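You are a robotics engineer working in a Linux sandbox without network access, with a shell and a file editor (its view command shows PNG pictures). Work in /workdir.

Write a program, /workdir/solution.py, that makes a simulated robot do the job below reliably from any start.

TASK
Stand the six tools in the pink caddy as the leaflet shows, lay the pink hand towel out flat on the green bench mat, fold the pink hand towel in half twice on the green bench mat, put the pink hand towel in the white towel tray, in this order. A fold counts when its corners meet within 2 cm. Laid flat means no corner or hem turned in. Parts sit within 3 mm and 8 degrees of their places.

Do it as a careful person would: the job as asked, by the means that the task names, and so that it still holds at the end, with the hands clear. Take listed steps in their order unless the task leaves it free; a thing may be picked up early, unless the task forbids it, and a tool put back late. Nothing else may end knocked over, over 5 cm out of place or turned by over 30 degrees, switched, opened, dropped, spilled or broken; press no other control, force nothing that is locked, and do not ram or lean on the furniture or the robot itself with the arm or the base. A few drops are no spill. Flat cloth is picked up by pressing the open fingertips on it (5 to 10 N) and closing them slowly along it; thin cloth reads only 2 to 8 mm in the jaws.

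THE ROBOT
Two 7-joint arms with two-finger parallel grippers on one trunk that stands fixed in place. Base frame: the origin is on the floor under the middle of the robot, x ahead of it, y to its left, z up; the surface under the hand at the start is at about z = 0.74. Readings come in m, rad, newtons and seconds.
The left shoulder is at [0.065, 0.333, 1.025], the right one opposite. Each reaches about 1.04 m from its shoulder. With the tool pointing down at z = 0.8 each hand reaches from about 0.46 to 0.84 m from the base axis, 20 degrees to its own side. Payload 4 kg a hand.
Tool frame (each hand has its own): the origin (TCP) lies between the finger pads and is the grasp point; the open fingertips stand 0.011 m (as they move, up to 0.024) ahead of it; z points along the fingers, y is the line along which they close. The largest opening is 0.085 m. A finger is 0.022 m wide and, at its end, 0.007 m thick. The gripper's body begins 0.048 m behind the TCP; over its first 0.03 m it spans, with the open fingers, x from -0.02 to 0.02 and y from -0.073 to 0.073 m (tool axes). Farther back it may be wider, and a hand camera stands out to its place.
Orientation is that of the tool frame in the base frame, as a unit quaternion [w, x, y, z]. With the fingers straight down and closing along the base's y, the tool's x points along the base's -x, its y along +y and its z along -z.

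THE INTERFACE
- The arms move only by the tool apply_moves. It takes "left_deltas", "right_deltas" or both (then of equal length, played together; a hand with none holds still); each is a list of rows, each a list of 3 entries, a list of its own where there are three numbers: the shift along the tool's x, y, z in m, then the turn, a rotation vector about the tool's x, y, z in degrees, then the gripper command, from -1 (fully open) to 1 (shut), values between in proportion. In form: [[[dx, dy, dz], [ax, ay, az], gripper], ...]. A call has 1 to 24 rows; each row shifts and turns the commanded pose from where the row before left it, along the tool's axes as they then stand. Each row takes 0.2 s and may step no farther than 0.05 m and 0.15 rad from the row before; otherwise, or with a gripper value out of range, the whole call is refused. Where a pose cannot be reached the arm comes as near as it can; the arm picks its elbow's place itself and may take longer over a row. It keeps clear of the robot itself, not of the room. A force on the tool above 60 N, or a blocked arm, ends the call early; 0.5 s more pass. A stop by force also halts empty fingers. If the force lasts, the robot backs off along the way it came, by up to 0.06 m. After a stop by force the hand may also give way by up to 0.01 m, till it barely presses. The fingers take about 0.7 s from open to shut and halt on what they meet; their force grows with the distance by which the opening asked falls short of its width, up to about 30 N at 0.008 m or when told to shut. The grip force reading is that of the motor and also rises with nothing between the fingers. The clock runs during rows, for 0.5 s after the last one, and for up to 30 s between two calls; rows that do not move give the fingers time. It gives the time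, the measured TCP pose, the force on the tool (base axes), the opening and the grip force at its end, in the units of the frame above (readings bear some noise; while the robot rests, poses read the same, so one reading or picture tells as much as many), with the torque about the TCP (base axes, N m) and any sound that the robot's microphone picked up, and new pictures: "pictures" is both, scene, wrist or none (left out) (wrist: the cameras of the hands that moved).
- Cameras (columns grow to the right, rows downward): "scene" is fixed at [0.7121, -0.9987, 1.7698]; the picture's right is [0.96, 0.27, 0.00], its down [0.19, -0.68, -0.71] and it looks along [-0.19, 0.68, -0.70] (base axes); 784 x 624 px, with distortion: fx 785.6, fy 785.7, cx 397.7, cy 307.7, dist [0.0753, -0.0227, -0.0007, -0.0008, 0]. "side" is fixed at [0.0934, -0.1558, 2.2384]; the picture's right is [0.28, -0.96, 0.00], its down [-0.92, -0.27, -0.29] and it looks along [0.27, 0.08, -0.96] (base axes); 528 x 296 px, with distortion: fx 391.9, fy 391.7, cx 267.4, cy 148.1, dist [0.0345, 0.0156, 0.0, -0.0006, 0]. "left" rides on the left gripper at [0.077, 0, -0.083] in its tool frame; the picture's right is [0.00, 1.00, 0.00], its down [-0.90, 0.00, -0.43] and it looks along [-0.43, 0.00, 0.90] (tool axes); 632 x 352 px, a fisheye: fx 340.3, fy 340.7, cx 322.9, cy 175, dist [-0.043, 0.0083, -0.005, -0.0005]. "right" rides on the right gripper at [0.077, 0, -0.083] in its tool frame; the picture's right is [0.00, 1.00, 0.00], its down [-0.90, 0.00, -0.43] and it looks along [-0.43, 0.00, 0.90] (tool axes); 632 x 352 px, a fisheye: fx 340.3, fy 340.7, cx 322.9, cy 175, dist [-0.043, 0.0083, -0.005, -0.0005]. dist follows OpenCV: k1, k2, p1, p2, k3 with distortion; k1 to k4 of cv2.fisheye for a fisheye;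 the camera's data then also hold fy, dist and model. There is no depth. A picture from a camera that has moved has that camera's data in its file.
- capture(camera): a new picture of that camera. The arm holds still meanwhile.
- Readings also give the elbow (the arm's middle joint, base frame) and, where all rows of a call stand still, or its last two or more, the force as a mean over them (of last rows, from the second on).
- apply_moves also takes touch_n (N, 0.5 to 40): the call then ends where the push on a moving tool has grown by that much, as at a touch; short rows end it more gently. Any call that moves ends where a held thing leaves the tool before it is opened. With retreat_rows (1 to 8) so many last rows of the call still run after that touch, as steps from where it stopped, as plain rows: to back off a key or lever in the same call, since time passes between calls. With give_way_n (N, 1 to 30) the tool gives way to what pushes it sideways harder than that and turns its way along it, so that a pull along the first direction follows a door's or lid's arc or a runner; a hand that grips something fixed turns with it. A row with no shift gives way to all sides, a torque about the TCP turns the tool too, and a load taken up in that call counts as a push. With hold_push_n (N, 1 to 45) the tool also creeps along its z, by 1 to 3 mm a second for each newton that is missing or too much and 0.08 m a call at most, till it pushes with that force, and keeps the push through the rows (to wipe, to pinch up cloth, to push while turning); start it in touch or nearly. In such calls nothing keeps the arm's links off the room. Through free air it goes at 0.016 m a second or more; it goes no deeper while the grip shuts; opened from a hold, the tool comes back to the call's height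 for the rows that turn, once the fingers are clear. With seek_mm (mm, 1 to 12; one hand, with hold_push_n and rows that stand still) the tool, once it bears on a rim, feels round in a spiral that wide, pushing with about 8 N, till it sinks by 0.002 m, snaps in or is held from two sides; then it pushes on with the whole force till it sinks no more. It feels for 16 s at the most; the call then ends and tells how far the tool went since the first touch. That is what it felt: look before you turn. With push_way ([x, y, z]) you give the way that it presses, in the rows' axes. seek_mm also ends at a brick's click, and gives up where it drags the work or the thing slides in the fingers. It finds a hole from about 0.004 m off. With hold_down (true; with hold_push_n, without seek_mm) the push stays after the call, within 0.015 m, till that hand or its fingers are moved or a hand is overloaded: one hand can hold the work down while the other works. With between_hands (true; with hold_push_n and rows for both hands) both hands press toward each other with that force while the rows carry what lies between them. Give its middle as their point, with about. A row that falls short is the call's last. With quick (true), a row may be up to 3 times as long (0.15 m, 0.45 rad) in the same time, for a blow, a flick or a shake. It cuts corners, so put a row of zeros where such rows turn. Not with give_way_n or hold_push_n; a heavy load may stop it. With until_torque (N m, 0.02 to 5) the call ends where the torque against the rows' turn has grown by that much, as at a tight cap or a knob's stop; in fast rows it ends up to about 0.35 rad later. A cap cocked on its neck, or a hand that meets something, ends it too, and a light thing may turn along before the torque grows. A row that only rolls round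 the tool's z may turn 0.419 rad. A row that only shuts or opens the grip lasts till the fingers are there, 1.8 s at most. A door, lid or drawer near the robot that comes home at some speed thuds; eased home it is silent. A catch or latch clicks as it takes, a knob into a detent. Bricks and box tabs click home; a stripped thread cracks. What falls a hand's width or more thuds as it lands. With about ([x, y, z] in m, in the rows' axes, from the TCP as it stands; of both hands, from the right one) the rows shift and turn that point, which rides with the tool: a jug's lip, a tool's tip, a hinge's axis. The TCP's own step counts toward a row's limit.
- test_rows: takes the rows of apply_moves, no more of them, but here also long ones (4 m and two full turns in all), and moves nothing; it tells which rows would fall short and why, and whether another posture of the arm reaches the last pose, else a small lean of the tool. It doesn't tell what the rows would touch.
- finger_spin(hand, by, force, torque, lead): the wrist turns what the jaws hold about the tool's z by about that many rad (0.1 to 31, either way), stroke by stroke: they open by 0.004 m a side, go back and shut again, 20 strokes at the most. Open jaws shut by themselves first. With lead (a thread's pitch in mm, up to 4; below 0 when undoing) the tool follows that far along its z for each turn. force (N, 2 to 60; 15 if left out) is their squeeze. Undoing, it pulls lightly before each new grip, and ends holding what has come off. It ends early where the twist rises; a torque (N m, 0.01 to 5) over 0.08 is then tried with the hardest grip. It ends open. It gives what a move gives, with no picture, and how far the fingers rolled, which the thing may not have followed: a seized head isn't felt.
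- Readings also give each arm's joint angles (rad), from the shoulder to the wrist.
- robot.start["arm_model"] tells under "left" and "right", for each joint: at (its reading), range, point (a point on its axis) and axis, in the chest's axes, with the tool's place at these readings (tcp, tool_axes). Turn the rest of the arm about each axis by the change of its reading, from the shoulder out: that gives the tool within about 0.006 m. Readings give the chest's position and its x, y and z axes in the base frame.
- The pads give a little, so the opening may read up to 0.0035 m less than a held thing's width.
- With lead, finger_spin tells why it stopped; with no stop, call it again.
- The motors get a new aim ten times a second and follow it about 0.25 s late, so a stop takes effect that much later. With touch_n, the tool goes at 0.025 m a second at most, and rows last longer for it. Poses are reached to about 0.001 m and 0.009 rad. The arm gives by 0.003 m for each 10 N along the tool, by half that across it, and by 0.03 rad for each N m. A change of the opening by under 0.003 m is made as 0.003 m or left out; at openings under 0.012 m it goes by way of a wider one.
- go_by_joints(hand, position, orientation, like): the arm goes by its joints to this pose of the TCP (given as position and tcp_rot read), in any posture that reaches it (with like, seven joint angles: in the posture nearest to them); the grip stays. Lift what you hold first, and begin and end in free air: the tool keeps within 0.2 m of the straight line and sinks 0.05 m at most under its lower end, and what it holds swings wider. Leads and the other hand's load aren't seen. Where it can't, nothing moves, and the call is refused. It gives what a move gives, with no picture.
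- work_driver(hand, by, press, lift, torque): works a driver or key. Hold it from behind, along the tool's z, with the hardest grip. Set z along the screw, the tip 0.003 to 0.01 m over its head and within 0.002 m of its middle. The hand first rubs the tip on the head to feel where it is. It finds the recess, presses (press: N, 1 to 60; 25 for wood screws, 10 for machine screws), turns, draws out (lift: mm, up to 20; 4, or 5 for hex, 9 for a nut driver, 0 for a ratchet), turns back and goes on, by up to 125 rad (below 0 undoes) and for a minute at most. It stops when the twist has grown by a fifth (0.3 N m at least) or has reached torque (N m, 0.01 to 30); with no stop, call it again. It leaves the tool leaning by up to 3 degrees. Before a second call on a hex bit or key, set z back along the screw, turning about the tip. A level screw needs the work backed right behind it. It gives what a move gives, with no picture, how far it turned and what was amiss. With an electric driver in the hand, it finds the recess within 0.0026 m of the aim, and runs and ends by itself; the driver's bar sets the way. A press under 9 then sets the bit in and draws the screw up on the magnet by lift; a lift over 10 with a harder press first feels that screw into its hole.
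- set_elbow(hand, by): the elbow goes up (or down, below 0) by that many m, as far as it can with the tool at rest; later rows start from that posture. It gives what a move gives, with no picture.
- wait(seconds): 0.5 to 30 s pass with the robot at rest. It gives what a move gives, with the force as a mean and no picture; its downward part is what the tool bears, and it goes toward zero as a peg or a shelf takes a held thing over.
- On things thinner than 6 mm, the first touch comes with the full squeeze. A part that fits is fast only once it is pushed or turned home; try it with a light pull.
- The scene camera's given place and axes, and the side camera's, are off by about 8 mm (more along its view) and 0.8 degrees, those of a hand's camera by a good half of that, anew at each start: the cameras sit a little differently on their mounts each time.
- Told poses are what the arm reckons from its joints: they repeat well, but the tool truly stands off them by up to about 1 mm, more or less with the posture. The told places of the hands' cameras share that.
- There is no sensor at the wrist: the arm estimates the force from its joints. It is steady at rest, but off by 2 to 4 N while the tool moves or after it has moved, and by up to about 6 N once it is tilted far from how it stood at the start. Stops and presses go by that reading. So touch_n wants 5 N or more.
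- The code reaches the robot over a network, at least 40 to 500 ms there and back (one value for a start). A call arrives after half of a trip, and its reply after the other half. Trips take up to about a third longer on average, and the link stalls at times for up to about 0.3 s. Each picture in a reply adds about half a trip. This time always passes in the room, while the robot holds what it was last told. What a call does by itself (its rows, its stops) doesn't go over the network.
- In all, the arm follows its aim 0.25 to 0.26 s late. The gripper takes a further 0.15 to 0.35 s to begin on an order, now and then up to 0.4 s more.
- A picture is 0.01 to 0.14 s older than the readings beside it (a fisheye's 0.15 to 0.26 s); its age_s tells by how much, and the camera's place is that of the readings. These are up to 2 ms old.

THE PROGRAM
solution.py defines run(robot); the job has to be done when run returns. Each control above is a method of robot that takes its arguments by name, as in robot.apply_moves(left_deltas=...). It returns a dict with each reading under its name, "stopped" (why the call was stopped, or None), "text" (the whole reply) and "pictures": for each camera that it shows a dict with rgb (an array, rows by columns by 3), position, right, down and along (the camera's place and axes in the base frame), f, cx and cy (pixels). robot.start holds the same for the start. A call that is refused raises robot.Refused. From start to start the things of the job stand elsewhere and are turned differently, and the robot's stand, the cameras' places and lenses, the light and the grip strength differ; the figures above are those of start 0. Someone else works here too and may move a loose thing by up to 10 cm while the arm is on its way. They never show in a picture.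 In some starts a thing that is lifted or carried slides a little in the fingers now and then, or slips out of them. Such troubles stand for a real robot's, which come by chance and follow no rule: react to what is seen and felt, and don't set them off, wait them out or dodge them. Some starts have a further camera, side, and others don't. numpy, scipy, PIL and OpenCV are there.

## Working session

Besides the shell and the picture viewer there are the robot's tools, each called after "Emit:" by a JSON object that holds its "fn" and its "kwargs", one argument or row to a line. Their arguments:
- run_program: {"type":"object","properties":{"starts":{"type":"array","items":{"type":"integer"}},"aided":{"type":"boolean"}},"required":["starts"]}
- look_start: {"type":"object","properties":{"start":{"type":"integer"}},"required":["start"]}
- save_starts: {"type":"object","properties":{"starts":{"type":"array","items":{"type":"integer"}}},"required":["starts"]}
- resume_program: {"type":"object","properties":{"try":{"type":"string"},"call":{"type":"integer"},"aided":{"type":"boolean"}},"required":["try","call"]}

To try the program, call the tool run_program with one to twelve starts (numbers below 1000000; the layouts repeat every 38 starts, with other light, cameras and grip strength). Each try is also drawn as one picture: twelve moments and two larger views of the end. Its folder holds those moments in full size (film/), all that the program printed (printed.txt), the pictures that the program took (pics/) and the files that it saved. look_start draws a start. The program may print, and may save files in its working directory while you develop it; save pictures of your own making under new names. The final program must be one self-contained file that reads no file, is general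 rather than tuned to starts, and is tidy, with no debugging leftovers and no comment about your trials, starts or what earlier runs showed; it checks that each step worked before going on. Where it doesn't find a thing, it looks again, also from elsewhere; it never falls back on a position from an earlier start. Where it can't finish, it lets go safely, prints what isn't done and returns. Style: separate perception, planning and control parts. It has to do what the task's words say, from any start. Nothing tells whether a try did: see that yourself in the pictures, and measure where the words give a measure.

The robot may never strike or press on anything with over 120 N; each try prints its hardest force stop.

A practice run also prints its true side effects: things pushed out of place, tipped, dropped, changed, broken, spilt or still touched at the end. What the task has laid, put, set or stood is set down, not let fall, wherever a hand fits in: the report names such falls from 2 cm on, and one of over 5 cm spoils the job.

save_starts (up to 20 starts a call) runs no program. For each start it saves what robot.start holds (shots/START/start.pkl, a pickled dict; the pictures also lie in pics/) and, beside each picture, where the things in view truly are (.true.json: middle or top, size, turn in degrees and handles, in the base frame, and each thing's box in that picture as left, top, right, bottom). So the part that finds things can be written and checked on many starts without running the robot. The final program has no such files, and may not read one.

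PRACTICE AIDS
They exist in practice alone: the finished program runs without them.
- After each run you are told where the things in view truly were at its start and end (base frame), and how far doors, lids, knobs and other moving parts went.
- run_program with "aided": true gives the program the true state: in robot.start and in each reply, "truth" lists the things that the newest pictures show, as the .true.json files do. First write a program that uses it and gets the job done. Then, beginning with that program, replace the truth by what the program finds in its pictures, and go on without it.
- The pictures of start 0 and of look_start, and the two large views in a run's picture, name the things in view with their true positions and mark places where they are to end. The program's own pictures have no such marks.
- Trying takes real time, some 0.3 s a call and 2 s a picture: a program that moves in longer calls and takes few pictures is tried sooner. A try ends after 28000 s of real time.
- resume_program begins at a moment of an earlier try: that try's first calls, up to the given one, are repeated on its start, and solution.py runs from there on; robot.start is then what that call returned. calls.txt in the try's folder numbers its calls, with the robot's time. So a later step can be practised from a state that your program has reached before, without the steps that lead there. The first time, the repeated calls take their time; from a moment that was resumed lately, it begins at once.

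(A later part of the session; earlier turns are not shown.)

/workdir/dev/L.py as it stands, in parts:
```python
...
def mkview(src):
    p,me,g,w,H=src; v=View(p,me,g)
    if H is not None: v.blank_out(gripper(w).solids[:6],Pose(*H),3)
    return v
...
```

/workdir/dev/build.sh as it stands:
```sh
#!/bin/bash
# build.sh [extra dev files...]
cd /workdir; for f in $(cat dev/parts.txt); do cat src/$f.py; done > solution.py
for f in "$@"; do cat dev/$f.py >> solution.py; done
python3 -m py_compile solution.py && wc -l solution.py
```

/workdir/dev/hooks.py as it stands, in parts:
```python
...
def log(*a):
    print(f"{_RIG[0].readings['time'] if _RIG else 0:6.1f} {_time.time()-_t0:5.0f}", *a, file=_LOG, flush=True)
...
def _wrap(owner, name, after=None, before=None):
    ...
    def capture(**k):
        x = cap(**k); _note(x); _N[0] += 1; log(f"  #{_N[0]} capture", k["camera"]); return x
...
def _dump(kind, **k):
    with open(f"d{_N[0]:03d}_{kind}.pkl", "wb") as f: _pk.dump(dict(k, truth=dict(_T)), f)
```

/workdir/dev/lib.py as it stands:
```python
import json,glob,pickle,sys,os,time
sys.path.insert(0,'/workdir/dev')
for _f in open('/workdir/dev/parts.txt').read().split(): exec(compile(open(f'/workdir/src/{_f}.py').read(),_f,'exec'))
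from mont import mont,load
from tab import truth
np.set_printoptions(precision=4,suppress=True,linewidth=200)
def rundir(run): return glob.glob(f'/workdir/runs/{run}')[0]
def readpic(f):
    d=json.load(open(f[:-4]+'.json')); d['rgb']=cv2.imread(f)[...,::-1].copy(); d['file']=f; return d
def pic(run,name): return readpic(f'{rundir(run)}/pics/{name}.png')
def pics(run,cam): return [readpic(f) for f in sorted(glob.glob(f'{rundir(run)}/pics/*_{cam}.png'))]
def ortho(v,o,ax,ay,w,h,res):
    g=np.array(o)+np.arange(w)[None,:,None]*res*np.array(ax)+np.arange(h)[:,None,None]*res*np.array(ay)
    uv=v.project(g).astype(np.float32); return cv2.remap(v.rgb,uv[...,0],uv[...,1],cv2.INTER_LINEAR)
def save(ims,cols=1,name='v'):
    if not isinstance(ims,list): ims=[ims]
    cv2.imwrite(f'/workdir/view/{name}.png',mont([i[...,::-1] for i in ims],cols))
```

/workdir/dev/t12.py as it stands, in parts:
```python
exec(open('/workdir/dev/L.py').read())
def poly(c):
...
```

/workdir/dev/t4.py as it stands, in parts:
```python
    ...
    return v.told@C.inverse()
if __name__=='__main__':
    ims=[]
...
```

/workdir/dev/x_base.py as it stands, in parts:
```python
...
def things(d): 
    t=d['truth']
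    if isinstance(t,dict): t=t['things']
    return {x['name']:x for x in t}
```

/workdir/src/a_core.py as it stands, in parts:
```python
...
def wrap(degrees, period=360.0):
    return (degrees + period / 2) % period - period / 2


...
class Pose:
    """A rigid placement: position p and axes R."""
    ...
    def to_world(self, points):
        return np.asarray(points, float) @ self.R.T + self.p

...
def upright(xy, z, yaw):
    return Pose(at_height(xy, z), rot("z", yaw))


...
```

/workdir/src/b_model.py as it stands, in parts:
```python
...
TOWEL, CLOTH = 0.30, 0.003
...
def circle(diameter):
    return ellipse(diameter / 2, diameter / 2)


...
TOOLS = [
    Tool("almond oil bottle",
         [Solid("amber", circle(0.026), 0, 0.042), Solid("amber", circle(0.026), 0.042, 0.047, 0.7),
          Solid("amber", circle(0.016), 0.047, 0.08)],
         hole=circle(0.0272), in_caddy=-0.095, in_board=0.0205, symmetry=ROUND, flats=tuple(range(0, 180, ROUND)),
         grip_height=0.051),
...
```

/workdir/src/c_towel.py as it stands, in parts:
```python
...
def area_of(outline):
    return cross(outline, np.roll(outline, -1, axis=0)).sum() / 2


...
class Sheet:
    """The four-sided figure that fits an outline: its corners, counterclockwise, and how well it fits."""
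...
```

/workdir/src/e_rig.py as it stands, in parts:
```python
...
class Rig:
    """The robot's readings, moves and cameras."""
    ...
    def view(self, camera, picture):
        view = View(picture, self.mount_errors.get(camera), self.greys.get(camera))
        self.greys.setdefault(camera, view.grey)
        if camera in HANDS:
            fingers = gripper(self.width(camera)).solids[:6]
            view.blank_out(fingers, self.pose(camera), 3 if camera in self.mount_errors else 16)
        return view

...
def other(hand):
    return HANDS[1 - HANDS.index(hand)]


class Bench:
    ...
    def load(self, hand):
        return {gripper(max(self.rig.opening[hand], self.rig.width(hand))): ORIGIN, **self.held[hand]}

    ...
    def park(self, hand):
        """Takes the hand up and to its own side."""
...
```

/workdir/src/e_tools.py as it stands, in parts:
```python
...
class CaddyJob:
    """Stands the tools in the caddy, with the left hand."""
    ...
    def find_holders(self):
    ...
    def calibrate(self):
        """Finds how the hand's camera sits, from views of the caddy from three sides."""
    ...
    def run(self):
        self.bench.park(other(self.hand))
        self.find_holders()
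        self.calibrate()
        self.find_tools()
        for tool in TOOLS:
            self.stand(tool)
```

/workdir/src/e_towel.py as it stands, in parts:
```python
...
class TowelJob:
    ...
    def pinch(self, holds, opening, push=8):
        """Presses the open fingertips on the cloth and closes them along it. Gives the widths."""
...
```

```bash
cd /workdir && cat >> dev/hooks.py <<'EOF'

def _towel(tag=""):
    x = _T.get("pink hand towel") or {}
    c = np.array(x.get("own_corners", np.zeros((4, 3))))
    d = lambda i, j: int(round(np.linalg.norm(c[i] - c[j]) * 1e3))
    log("TOWEL", tag, (c * 1000).round().astype(int).tolist(), "sides", [d(i, (i + 1) % 4) for i in range(4)], "diag", [d(0, 2), d(1, 3)], "open", x.get("lies_open"), "top", x.get("top_z"))
def _looked(r, job, *a, **k):
    s = Sheet(r); _towel("look")
    log("SHEET", (s.corners * 1000).round().astype(int).tolist(), "sides", (s.sides * 1000).round(), "dent %.1f" % (s.dent * 1e3), "blunt", (s.bluntness * 1000).round(), "area %.3f" % (area_of(r) / TOWEL ** 2))
    _dump("towel", view=job.view.src, outline=r, things={sh.name: (P.p, P.R) for sh, P in job.things.items()}, place=job.place)
_wrap(TowelJob, "look", _looked)
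def _carry(job, holds, lay, *a, **k):
    log("CARRY", *[f"{h} {H.pinch.p} yaw {wrap(H.pinch.yaw+180):.0f} cost {H.cost:.1f}" for h, H in holds.items()], "way", lay.way, "end", lay.end)
    _dump("carry", holds={h: (H.pinch.p, H.pinch.R) for h, H in holds.items()})
_wrap(TowelJob, "carry", None, _carry)
EOF
cat > dev/skip.py <<'EOF'

def _skip(self):
    self.bench.park(other(self.hand)); self.find_holders(); self.calibrate()
    for tool in TOOLS:
        x = _T.get(tool.name)
        if x and not x["tilt"]: self.things[tool] = upright(x["centre"], x["foot_top_z"][0], x["yaw"])
CaddyJob.run = _skip
EOF
cat > dev/film.py <<'EOF'

_glide = Rig.glide
def _g(rig, paths, *a, **k):
    n = len(next(iter(paths.values())))
    if n == 9: rig.robot.capture(camera="scene"); _towel("hang")
    r = _glide(rig, paths, *a, **k)
    if n == 9: rig.robot.capture(camera="scene"); _towel("laid")
    return r
Rig.glide = _g
EOF
dev/build.sh hooks skip film
```

```text
2130 solution.py
```

Emit:
{"fn": "run_program", "kwargs": {
  "starts": [1,5,7,17],
  "aided": true
}}

```text
start 1: the program ran to its end; ended at 367 s after 99 calls; force stops 0; side effects: none; picture: runs/011_start1/film.png
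truly, at the start (base frame, m): manicure caddy middle [0.704, 0.212, 0.76], turned -62.0 degrees; almond oil bottle middle [0.503, 0.072, 0.78], turned 151.0 degrees; shine block middle [0.565, 0.293, 0.785], turned -59.0 degrees; glass nail file middle [0.508, 0.148, 0.806], turned -90.0 degrees; dusting brush middle [0.449, 0.173, 0.789], turned 29.0 degrees; corrector pen middle [0.509, 0.23, 0.8], turned -90.0 degrees; balm stick middle [0.508, 0.27, 0.781], turned -90.0 degrees; pink hand towel middle [0.581, -0.135, 0.756], its own corners [[0.567, -0.107, 0.743], [0.521, -0.209, 0.743], [0.729, -0.183, 0.743], [0.679, 0.009, 0.745]], 47% lying open; green bench mat top [0.638, -0.12, 0.74], turned -90.0 degrees; towel tray top [0.624, -0.375, 0.744], turned -110.0 degrees; left manicure caddy parts board middle [0.508, 0.21, 0.752], turned -90.0 degrees; white towel tray middle [0.624, -0.375, 0.755], turned -110.0 degrees
truly, at the end (base frame, m): manicure caddy middle [0.704, 0.212, 0.76], turned -62.0 degrees; almond oil bottle middle [0.503, 0.072, 0.78], turned 151.0 degrees; shine block middle [0.565, 0.293, 0.785], turned -59.0 degrees; glass nail file middle [0.508, 0.148, 0.806], turned -90.0 degrees; dusting brush middle [0.449, 0.173, 0.789], turned 29.0 degrees; corrector pen middle [0.509, 0.23, 0.8], turned -90.0 degrees; balm stick middle [0.508, 0.27, 0.781], turned -90.0 degrees; pink hand towel middle [0.748, -0.034, 0.751], its own corners [[0.709, 0.111, 0.75], [0.618, 0.086, 0.743], [0.825, 0.0, 0.743], [0.842, -0.19, 0.743]], 42% lying open; green bench mat top [0.638, -0.12, 0.74], turned -90.0 degrees; towel tray top [0.624, -0.375, 0.744], turned -110.0 degrees; left manicure caddy parts board middle [0.508, 0.21, 0.752], turned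 -90.0 degrees; white towel tray middle [0.624, -0.375, 0.755], turned -110.0 degrees; manicure caddy leaflet middle [0.99, -0.135, 0.873], turned -88.0 degrees
Not done: the towel does not lie flat.

start 5: the program ran to its end; ended at 299 s after 115 calls; force stops 0; side effects: none; picture: runs/011_start5/film.png
truly, at the start (base frame, m): manicure caddy middle [0.732, 0.298, 0.76], turned 70.0 degrees; almond oil bottle middle [0.576, 0.391, 0.78], turned -121.0 degrees; shine block middle [0.502, 0.172, 0.785], turned -177.0 degrees; glass nail file middle [0.571, 0.16, 0.806], turned -92.0 degrees; dusting brush middle [0.578, 0.325, 0.793], turned -92.0 degrees; corrector pen middle [0.576, 0.242, 0.8], turned -92.0 degrees; balm stick middle [0.576, 0.282, 0.781], turned -92.0 degrees; pink hand towel middle [0.614, -0.074, 0.759], its own corners [[0.59, -0.046, 0.743], [0.582, -0.171, 0.743], [0.776, -0.061, 0.743], [0.604, 0.065, 0.765]], 38% lying open; green bench mat top [0.688, -0.07, 0.74], turned -90.0 degrees; towel tray top [0.65, -0.36, 0.744], turned -91.0 degrees; left manicure caddy parts board middle [0.574, 0.222, 0.752], turned -92.0 degrees
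truly, at the end (base frame, m): manicure caddy middle [0.732, 0.298, 0.76], turned 70.0 degrees; almond oil bottle middle [0.576, 0.391, 0.78], turned -121.0 degrees; shine block middle [0.502, 0.172, 0.785], turned -177.0 degrees; glass nail file middle [0.571, 0.16, 0.806], turned -92.0 degrees; dusting brush middle [0.578, 0.325, 0.793], turned -92.0 degrees; corrector pen middle [0.576, 0.242, 0.8], turned -92.0 degrees; balm stick middle [0.576, 0.282, 0.781], turned -92.0 degrees; pink hand towel middle [0.659, -0.066, 0.752], its own corners [[0.772, -0.04, 0.743], [0.698, -0.007, 0.743], [0.703, -0.113, 0.743], [0.48, -0.065, 0.745]], 40% lying open; green bench mat top [0.688, -0.07, 0.74], turned -90.0 degrees; towel tray top [0.65, -0.36, 0.744], turned -91.0 degrees; manicure caddy leaflet middle [1.004, -0.112, 0.873], turned -74.0 degrees; left manicure caddy parts board middle [0.574, 0.222, 0.752], turned -92.0 degrees; white towel tray middle [0.65, -0.36, 0.755], turned -91.0 degrees
Not done: the towel does not lie flat.

start 7: the program ran to its end; ended at 311 s after 99 calls; force stops 0; side effects: none; picture: runs/011_start7/film.png
truly, at the start (base frame, m): manicure caddy middle [0.675, 0.449, 0.76], turned -104.0 degrees; almond oil bottle middle [0.449, 0.415, 0.78], turned -90.0 degrees; shine block middle [0.452, 0.342, 0.785], turned 103.0 degrees; glass nail file middle [0.508, 0.348, 0.806], turned -90.0 degrees; dusting brush middle [0.56, 0.452, 0.789], turned 18.0 degrees; corrector pen middle [0.509, 0.43, 0.8], turned -90.0 degrees; balm stick middle [0.508, 0.47, 0.781], turned -90.0 degrees; pink hand towel middle [0.617, 0.053, 0.758], its own corners [[0.597, 0.086, 0.743], [0.569, -0.037, 0.743],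 [0.775, 0.042, 0.743], [0.624, 0.177, 0.746]], 36% lying open; green bench mat top [0.638, 0.08, 0.74], turned -90.0 degrees; towel tray top [0.659, -0.255, 0.744], turned -98.0 degrees; left manicure caddy parts board middle [0.508, 0.41, 0.752], turned -90.0 degrees
truly, at the end (base frame, m): manicure caddy middle [0.675, 0.449, 0.76], turned -104.0 degrees; almond oil bottle middle [0.449, 0.415, 0.78], turned -90.0 degrees; shine block middle [0.452, 0.342, 0.785], turned 103.0 degrees; glass nail file middle [0.508, 0.348, 0.806], turned -90.0 degrees; dusting brush middle [0.56, 0.452, 0.789], turned 18.0 degrees; corrector pen middle [0.509, 0.43, 0.8], turned -90.0 degrees; balm stick middle [0.508, 0.47, 0.781], turned -90.0 degrees; pink hand towel middle [0.56, 0.087, 0.749], its own corners [[0.726, 0.068, 0.743], [0.526, -0.116, 0.743], [0.671, 0.107, 0.775], [0.446, 0.225, 0.744]], 55% lying open; green bench mat top [0.638, 0.08, 0.74], turned -90.0 degrees; towel tray top [0.659, -0.255, 0.744], turned -98.0 degrees; white towel tray middle [0.659, -0.255, 0.755], turned -98.0 degrees; manicure caddy leaflet middle [1.008, 0.136, 0.873], turned -70.0 degrees; left manicure caddy parts board middle [0.508, 0.41, 0.752], turned -90.0 degrees
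Not done: the towel does not lie flat.

start 17: the program ran to its end; ended at 319 s after 91 calls; force stops 0; side effects: none; picture: runs/011_start17/film.png
truly, at the start (base frame, m): manicure caddy middle [0.709, 0.288, 0.76], turned -148.0 degrees; almond oil bottle middle [0.525, 0.283, 0.784], turned -87.0 degrees; shine block middle [0.472, 0.274, 0.785], turned -87.0 degrees; glass nail file middle [0.527, 0.242, 0.806], turned -87.0 degrees; dusting brush middle [0.45, 0.396, 0.789], turned -116.0 degrees; corrector pen middle [0.525, 0.324, 0.8], turned -87.0 degrees; balm stick middle [0.521, 0.364, 0.781], turned -87.0 degrees; pink hand towel middle [0.581, -0.04, 0.758], its own corners [[0.574, -0.004, 0.743], [0.513, -0.114, 0.743], [0.7, -0.161, 0.743], [0.706, 0.076, 0.745]], 45% lying open; green bench mat top [0.638, -0.02, 0.74], turned -90.0 degrees; towel tray top [0.589, -0.331, 0.744], turned -103.0 degrees; left manicure caddy parts board middle [0.524, 0.304, 0.752], turned -87.0 degrees; white towel tray middle [0.589, -0.331, 0.755], turned -103.0 degrees
truly, at the end (base frame, m): manicure caddy middle [0.709, 0.288, 0.76], turned -148.0 degrees; almond oil bottle middle [0.525, 0.283, 0.784], turned -87.0 degrees; shine block middle [0.472, 0.274, 0.785], turned -87.0 degrees; glass nail file middle [0.527, 0.242, 0.806], turned -87.0 degrees; dusting brush middle [0.45, 0.396, 0.789], turned -116.0 degrees; corrector pen middle [0.525, 0.324, 0.8], turned -87.0 degrees; balm stick middle [0.521, 0.364, 0.781], turned -87.0 degrees; pink hand towel middle [0.568, 0.081, 0.751], its own corners [[0.599, 0.122, 0.743], [0.357, 0.103, 0.739], [0.562, 0.063, 0.743], [0.781, 0.102, 0.744]], 48% lying open; green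 bench mat top [0.638, -0.02, 0.74], turned -90.0 degrees; towel tray top [0.589, -0.331, 0.744], turned -103.0 degrees; manicure caddy leaflet middle [0.993, 0.105, 0.873], turned -86.0 degrees; left manicure caddy parts board middle [0.524, 0.304, 0.752], turned -87.0 degrees; white towel tray middle [0.589, -0.331, 0.755], turned -103.0 degrees
Not done: the towel does not lie flat.
```

```bash
cd /workdir; grep -vE "capture|route gap" runs/011_start17/log.txt | sed -E 's/^ +//; s/ +/ /g; s/ e=\[[^]]*\] \[[^]]*\]//g; s/0\.([0-9]{3})[0-9]?/.\1/g' | cut -c1-260 | sed -n 14,75p
cat > dev/tw.py <<'EOF'
exec(open('/workdir/dev/L.py').read())
def towels(run):
    for f in sorted(glob.glob(f'{rundir(run)}/d*_towel.pkl')):
        d=pickle.load(open(f,'rb')); d['n']=int(os.path.basename(f)[1:4]); yield d
def topview(run,d,res=0.0014,W=340,H=340):
    v=mkview(d['view']); m=d['things']['bench mat'][0]; o=m+[0.235,0.24,0.003]
    im=ortho(v,o,[0,-1,0],[-1,0,0],W,H,res); f=lambda c:(int((o[1]-c[1])/res),int((o[0]-c[0])/res))
    for k,c in enumerate((d['truth'].get('pink hand towel') or {}).get('own_corners',[])): cv2.circle(im,f(c),3,(0,255,255),1); cv2.putText(im,str(k),(f(c)[0]+4,f(c)[1]),0,0.4,(255,255,0),1)
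    nxt=[g for g in sorted(glob.glob(f'{rundir(run)}/d*_carry.pkl')) if 0<=int(os.path.basename(g)[1:4])-d['n']<3][:1]
    for g in nxt:
        for h,P in pickle.load(open(g,'rb'))['holds'].items():
            P=Pose(*P)
            for sg in(-1,1): cv2.polylines(im,[np.array([f(P.to_world([x,sg*y,0.023])) for x,y in((-.011,.015),(.011,.015),(.011,.022),(-.011,.022))])],True,(0,0,0) if h=='left' else (0,0,255))
    cv2.putText(im,f"{run[4:]} #{d['n']} {(d['truth'].get('pink hand towel') or {}).get('lies_open')}",(3,14),0,0.5,(0,0,0),2)
    return im
if __name__=='__main__':
    rows=[[topview(r,d) for d in towels(r)] for r in sys.argv[1:]]; n=min(6,max(map(len,rows)))
    save([im for r in rows for im in r+[np.zeros_like(r[0])]*(-len(r)%n)],n)
EOF
python3 dev/tw.py 011_start{1,5,7,17}
```

```text
43.8 59 tray [ .586 -.328 0.74 ] yaw 76.5 z [0. 0. 1.] {'name': 'towel tray', 'top': [.589, -.331, .744], 'size': [.209, .259], 'yaw': -103.0}
43.8 65 CARRY left [.686 .056 .765] yaw 102 cost 0.0 right [ .676 -.142 .765] yaw 82 cost 0.0 way -3 end [ .736 -.021]
52.8 73 #13 apply 1 | l [.580, -.020, 1.1371] F=[-0.8, -1.4, -0.3] w=.030 gf=0.0 | r [.556, -.350, 1.0401] F=[-1.3, 1.5, 0.7] w=.030 gf=0.0 
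58.5 81 #14 go_by | l [.686, .056, .923] F=[-1.9, -1.2, 0.1] w=.030 gf=0.1 
60.0 84 #15 apply 4 | l [.686, .056, .826] F=[-0.9, -1.4, 0.8] w=.030 gf=0.0 
66.9 92 #16 go_by | r [.676, -.142, .923] F=[0.7, -0.4, 2.2] w=.030 gf=0.1 
68.4 95 #17 apply 4 | r [.676, -.142, .825] F=[-1.6, 1.1, 2.1] w=.030 gf=0.0 
69.8 96 #18 apply 3 | l [.686, .055, .778] F=[-0.9, -1.4, -1.0] w=.030 gf=0.0 | r [.676, -.142, .777] F=[0.1, 0.5, 2.8] w=.030 gf=0.0 
71.1 99 #19 apply 3 {'hold_push_n': 8} | l [.686, .056, .767] F=[-1.8, -1.1, 1.9] w=.030 gf=0.3 | r [.676, -.142, .772] F=[0.2, 1.5, 4.4] w=.030 gf=0.0 
80.1 137 #20 apply 9 {'hold_push_n': 8} | l [.688, .055, .767] F=[-0.7, -1.9, 8.3] w=.008 gf=26.1 | r [.677, -.141, .767] F=[-1.5, -0.2, 7.8] w=0.0 gf=7.2 
83.1 147 #21 apply 5 | l [.690, .055, .770] F=[-1.3, -0.4, -0.6] w=.034 gf=0.0 | r [.678, -.142, .767] F=[-0.1, -0.7, 1.3] w=.035 gf=0.1 
84.4 150 #22 apply 3 | l [.686, .055, .820] F=[-0.1, -1.5, -1.2] w=.034 gf=0.1 | r [.676, -.142, .819] F=[0.2, 0.1, -0.1] w=.035 gf=0.1 
86.2 152 #23 apply 5 | r [.676, -.141, .925] F=[-2.3, -0.6, -1.7] w=.035 gf=0.0 
93.0 159 #24 go_by | r [.556, -.350, 1.0404] F=[1.3, 1.1, -0.2] w=.035 gf=0.0 
94.8 162 #25 apply 5 | l [.687, .056, .924] F=[-1.0, -1.6, -0.8] w=.034 gf=0.0 
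96.3 163 #26 apply 1 | l [.687, .056, .924] F=[-1.2, -1.5, -0.2] w=.085 gf=0.1 
101.9 167 #27 go_by | l [.560, -.015, 1.1375] F=[-0.2, -1.7, 0.9] w=.085 gf=0.1 
101.9 169 TOWEL look [[574, -4, 743], [513, -114, 743], [688, -167, 743], [717, 79, 744]] sides [126, 183, 248, 165] diag [199, 281] open 0.49 top 0.81
101.9 169 SHEET [[454, -104], [696, -167], [743, 85], [523, 56]] sides [250. 256. 222. 174.] dent 20.2 blunt [15. 11. 28. 10.] area .527
101.9 170 CARRY left [.694 .063 .765] yaw 94 cost 0.0 right [ .668 -.143 .765] yaw 67 cost 0.0 way -3 end [ .736 -.021]
105.8 173 #29 apply 1 | l [.560, -.015, 1.1376] F=[-0.3, -1.7, 0.8] w=.029 gf=0.1 | r [.556, -.350, 1.0401] F=[-0.4, 0.0, 0.6] w=.030 gf=0.0 
112.0 177 #30 go_by | l [.693, .063, .924] F=[-1.0, -0.6, -0.3] w=.029 gf=0.1 
113.5 179 #31 apply 4 | l [.694, .063, .826] F=[-1.5, -2.1, 0.2] w=.029 gf=0.1 
121.0 185 #32 go_by | r [.668, -.142, .924] F=[-1.9, -0.9, 1.9] w=.030 gf=0.0 
122.6 187 #33 apply 4 | r [.668, -.142, .826] F=[1.3, -0.6, 1.2] w=.030 gf=0.0 
123.9 188 #34 apply 3 | l [.694, .063, .777] F=[-1.2, -0.9, 0.3] w=.029 gf=0.1 | r [.668, -.142, .778] F=[-1.3, -0.1, 2.1] w=.030 gf=0.0 
125.3 190 #35 apply 3 {'hold_push_n': 8} | l [.693, .063, .770] F=[-1.1, -1.2, 1.5] w=.029 gf=0.1 | r [.668, -.142, .770] F=[-0.9, 0.2, 2.6] w=.030 gf=0.0 
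137.8 218 #36 apply 9 {'hold_push_n': 8} | l [.695, .062, .767] F=[-0.9, -2.2, 7.9] w=.003 gf=40.9 | r [.669, -.142, .767] F=[0.4, 1.1, 8.3] w=0.0 gf=1.3 
141.9 227 #37 apply 5 | l [.695, .062, .768] F=[-0.2, -2.2, -1.0] w=.035 gf=0.2 | r [.669, -.142, .768] F=[-0.2, -1.0, -0.2] w=.035 gf=0.0 
143.2 230 #38 apply 3 | l [.694, .063, .820] F=[-1.5, -1.1, -1.5] w=.035 gf=0.3 | r [.668, -.143, .822] F=[0.6, -1.5, -0.8] w=.035 gf=0.1 
145.0 231 #39 apply 5 | r [.668, -.142, .923] F=[0.1, -0.2, 0.4] w=.035 gf=0.2 
152.5 237 #40 go_by | r [.556, -.350, 1.0401] F=[0.0, 1.4, 0.8] w=.035 gf=0.1 
154.2 240 #41 apply 5 | l [.695, .062, .922] F=[-1.2, -1.9, -2.0] w=.035 gf=0.0 
155.8 241 #42 apply 1 | l [.695, .062, .923] F=[-1.0, -1.1, -1.3] w=.085 gf=0.0 
161.9 246 #43 go_by | l [.560, -.015, 1.1381] F=[-0.4, -0.8, -0.6] w=.085 gf=0.1 
161.9 248 TOWEL look [[574, 0, 743], [513, -114, 743], [682, -170, 743], [720, 87, 744]] sides [129, 178, 260, 170] diag [201, 289] open 0.51 top 0.81
161.9 248 SHEET [[455, -104], [701, -168], [749, 92], [523, 61]] sides [254. 265. 228. 178.] dent 21.1 blunt [15. 17. 30. 9.] area .553
161.9 249 CARRY left [.699 .070 .765] yaw 95 cost 0.0 right [ .667 -.143 .765] yaw 59 cost 0.0 way -3 end [ .736 -.021]
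164.7 251 #45 apply 1 | l [.560, -.015, 1.1376] F=[-0.4, -0.7, -0.7] w=.030 gf=0.1 | r [.557, -.350, 1.0399] F=[-0.6, 1.3, 1.5] w=.029 gf=0.0 
170.9 255 #46 go_by | l [.698, .070, .924] F=[-0.7, -1.3, -1.6] w=.030 gf=0.0 
172.5 257 #47 apply 4 | l [.698, .070, .825] F=[-0.4, -1.3, -0.6] w=.030 gf=0.0 
180.5 263 #48 go_by | r [.667, -.144, .923] F=[-0.4, -1.0, 1.9] w=.029 gf=0.1 
182.0 265 #49 apply 4 | r [.667, -.142, .826] F=[0.2, -0.2, 3.3] w=.029 gf=0.1 
183.4 266 #50 apply 3 | l [.699, 0.07, .778] F=[-0.2, -2.0, -0.6] w=.030 gf=0.1 | r [.667, -.143, .777] F=[-1.0, 0.5, 1.7] w=.029 gf=0.1 
184.8 268 #51 apply 3 {'hold_push_n': 8} | l [.698, .069, .767] F=[-1.0, -1.2, 2.5] w=.030 gf=0.7 | r [.667, -.143, .771] F=[-0.4, -0.9, 1.9] w=.029 gf=0.1 
195.1 295 #52 apply 9 {'hold_push_n': 8} | l [.700, .068, .766] F=[-0.7, -1.6, 7.4] w=.004 gf=14.4 | r [.668, -.142, .767] F=[-0.7, 3.7, 8.0] w=0.0 gf=32.7 
198.8 305 #53 apply 5 | l [.700, .068, .768] F=[-1.1, -0.8, -1.4] w=.034 gf=0.0 | r [.668, -.142, .768] F=[-0.4, 1.0, 2.2] w=.035 gf=0.0 
200.3 308 #54 apply 4 | l [.698, .070, .818] F=[-1.0, -1.0, -1.7] w=.034 gf=0.1 | r [.667, -.143, .821] F=[0.4, -0.2, -1.5] w=.035 gf=0.1 
202.1 309 #55 apply 5 | r [.668, -.143, .923] F=[-0.1, -1.4, -1.6] w=.035 gf=0.0 
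210.1 316 #56 go_by | r [.556, -.350, 1.0401] F=[1.3, 0.5, 0.4] w=.035 gf=0.0 
211.9 318 #57 apply 5 | l [.699, .069, .923] F=[-0.4, -0.9, -1.8] w=.034 gf=0.1 
213.6 320 #58 apply 1 | l [.699, .069, .924] F=[-0.9, -1.9, -0.7] w=.085 gf=0.1 
219.7 325 #59 go_by | l [.560, -.015, 1.1373] F=[0.2, -0.6, -0.6] w=.085 gf=0.2 
219.7 327 TOWEL look [[573, 4, 743], [513, -114, 743], [685, -172, 743], [730, 91, 744]] sides [132, 182, 267, 179] diag [209, 299] open 0.53 top .808
219.7 327 SHEET [[462, -107], [702, -168], [751, 96], [517, 66]] sides [247. 269. 236. 181.] dent 17.3 blunt [ 8. 16. 23. 11.] area .575
219.7 327 CARRY left [.706 .076 .765] yaw 90 cost 0.0 right [ .668 -.146 .765] yaw 65 cost 0.0 way -3 end [ .736 -.021]
222.6 329 #61 apply 1 | l [.560, -.015, 1.1374] F=[0.4, -2.1, -0.6] w=.029 gf=0.0 | r [.556, -.350, 1.0398] F=[1.6, -0.5, 1.7] w=.030 gf=0.0 
229.0 335 #62 go_by | l [.701, .078, .924] F=[-1.6, -1.5, -0.3] w=.029 gf=0.1 
230.6 336 #63 apply 4 | l [.707, .076, .826] F=[-1.0, -1.8, -1.1] w=.029 gf=0.1 
238.2 342 #64 go_by | r [.668, -.147, .923] F=[0.9, -1.2, 1.2] w=.030 gf=0.0 
239.8 344 #65 apply 4 | r [.668, -.146, .825] F=[0.4, -1.1, 2.3] w=.030 gf=0.1 
241.1 345 #66 apply 3 | l [.706, .076, .778] F=[-0.8, -1.4, 0.3] w=.029 gf=0.1 | r [.668, -.147, .777] F=[-0.9, 0.1, 1.1] w=.030 gf=0.1 
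```

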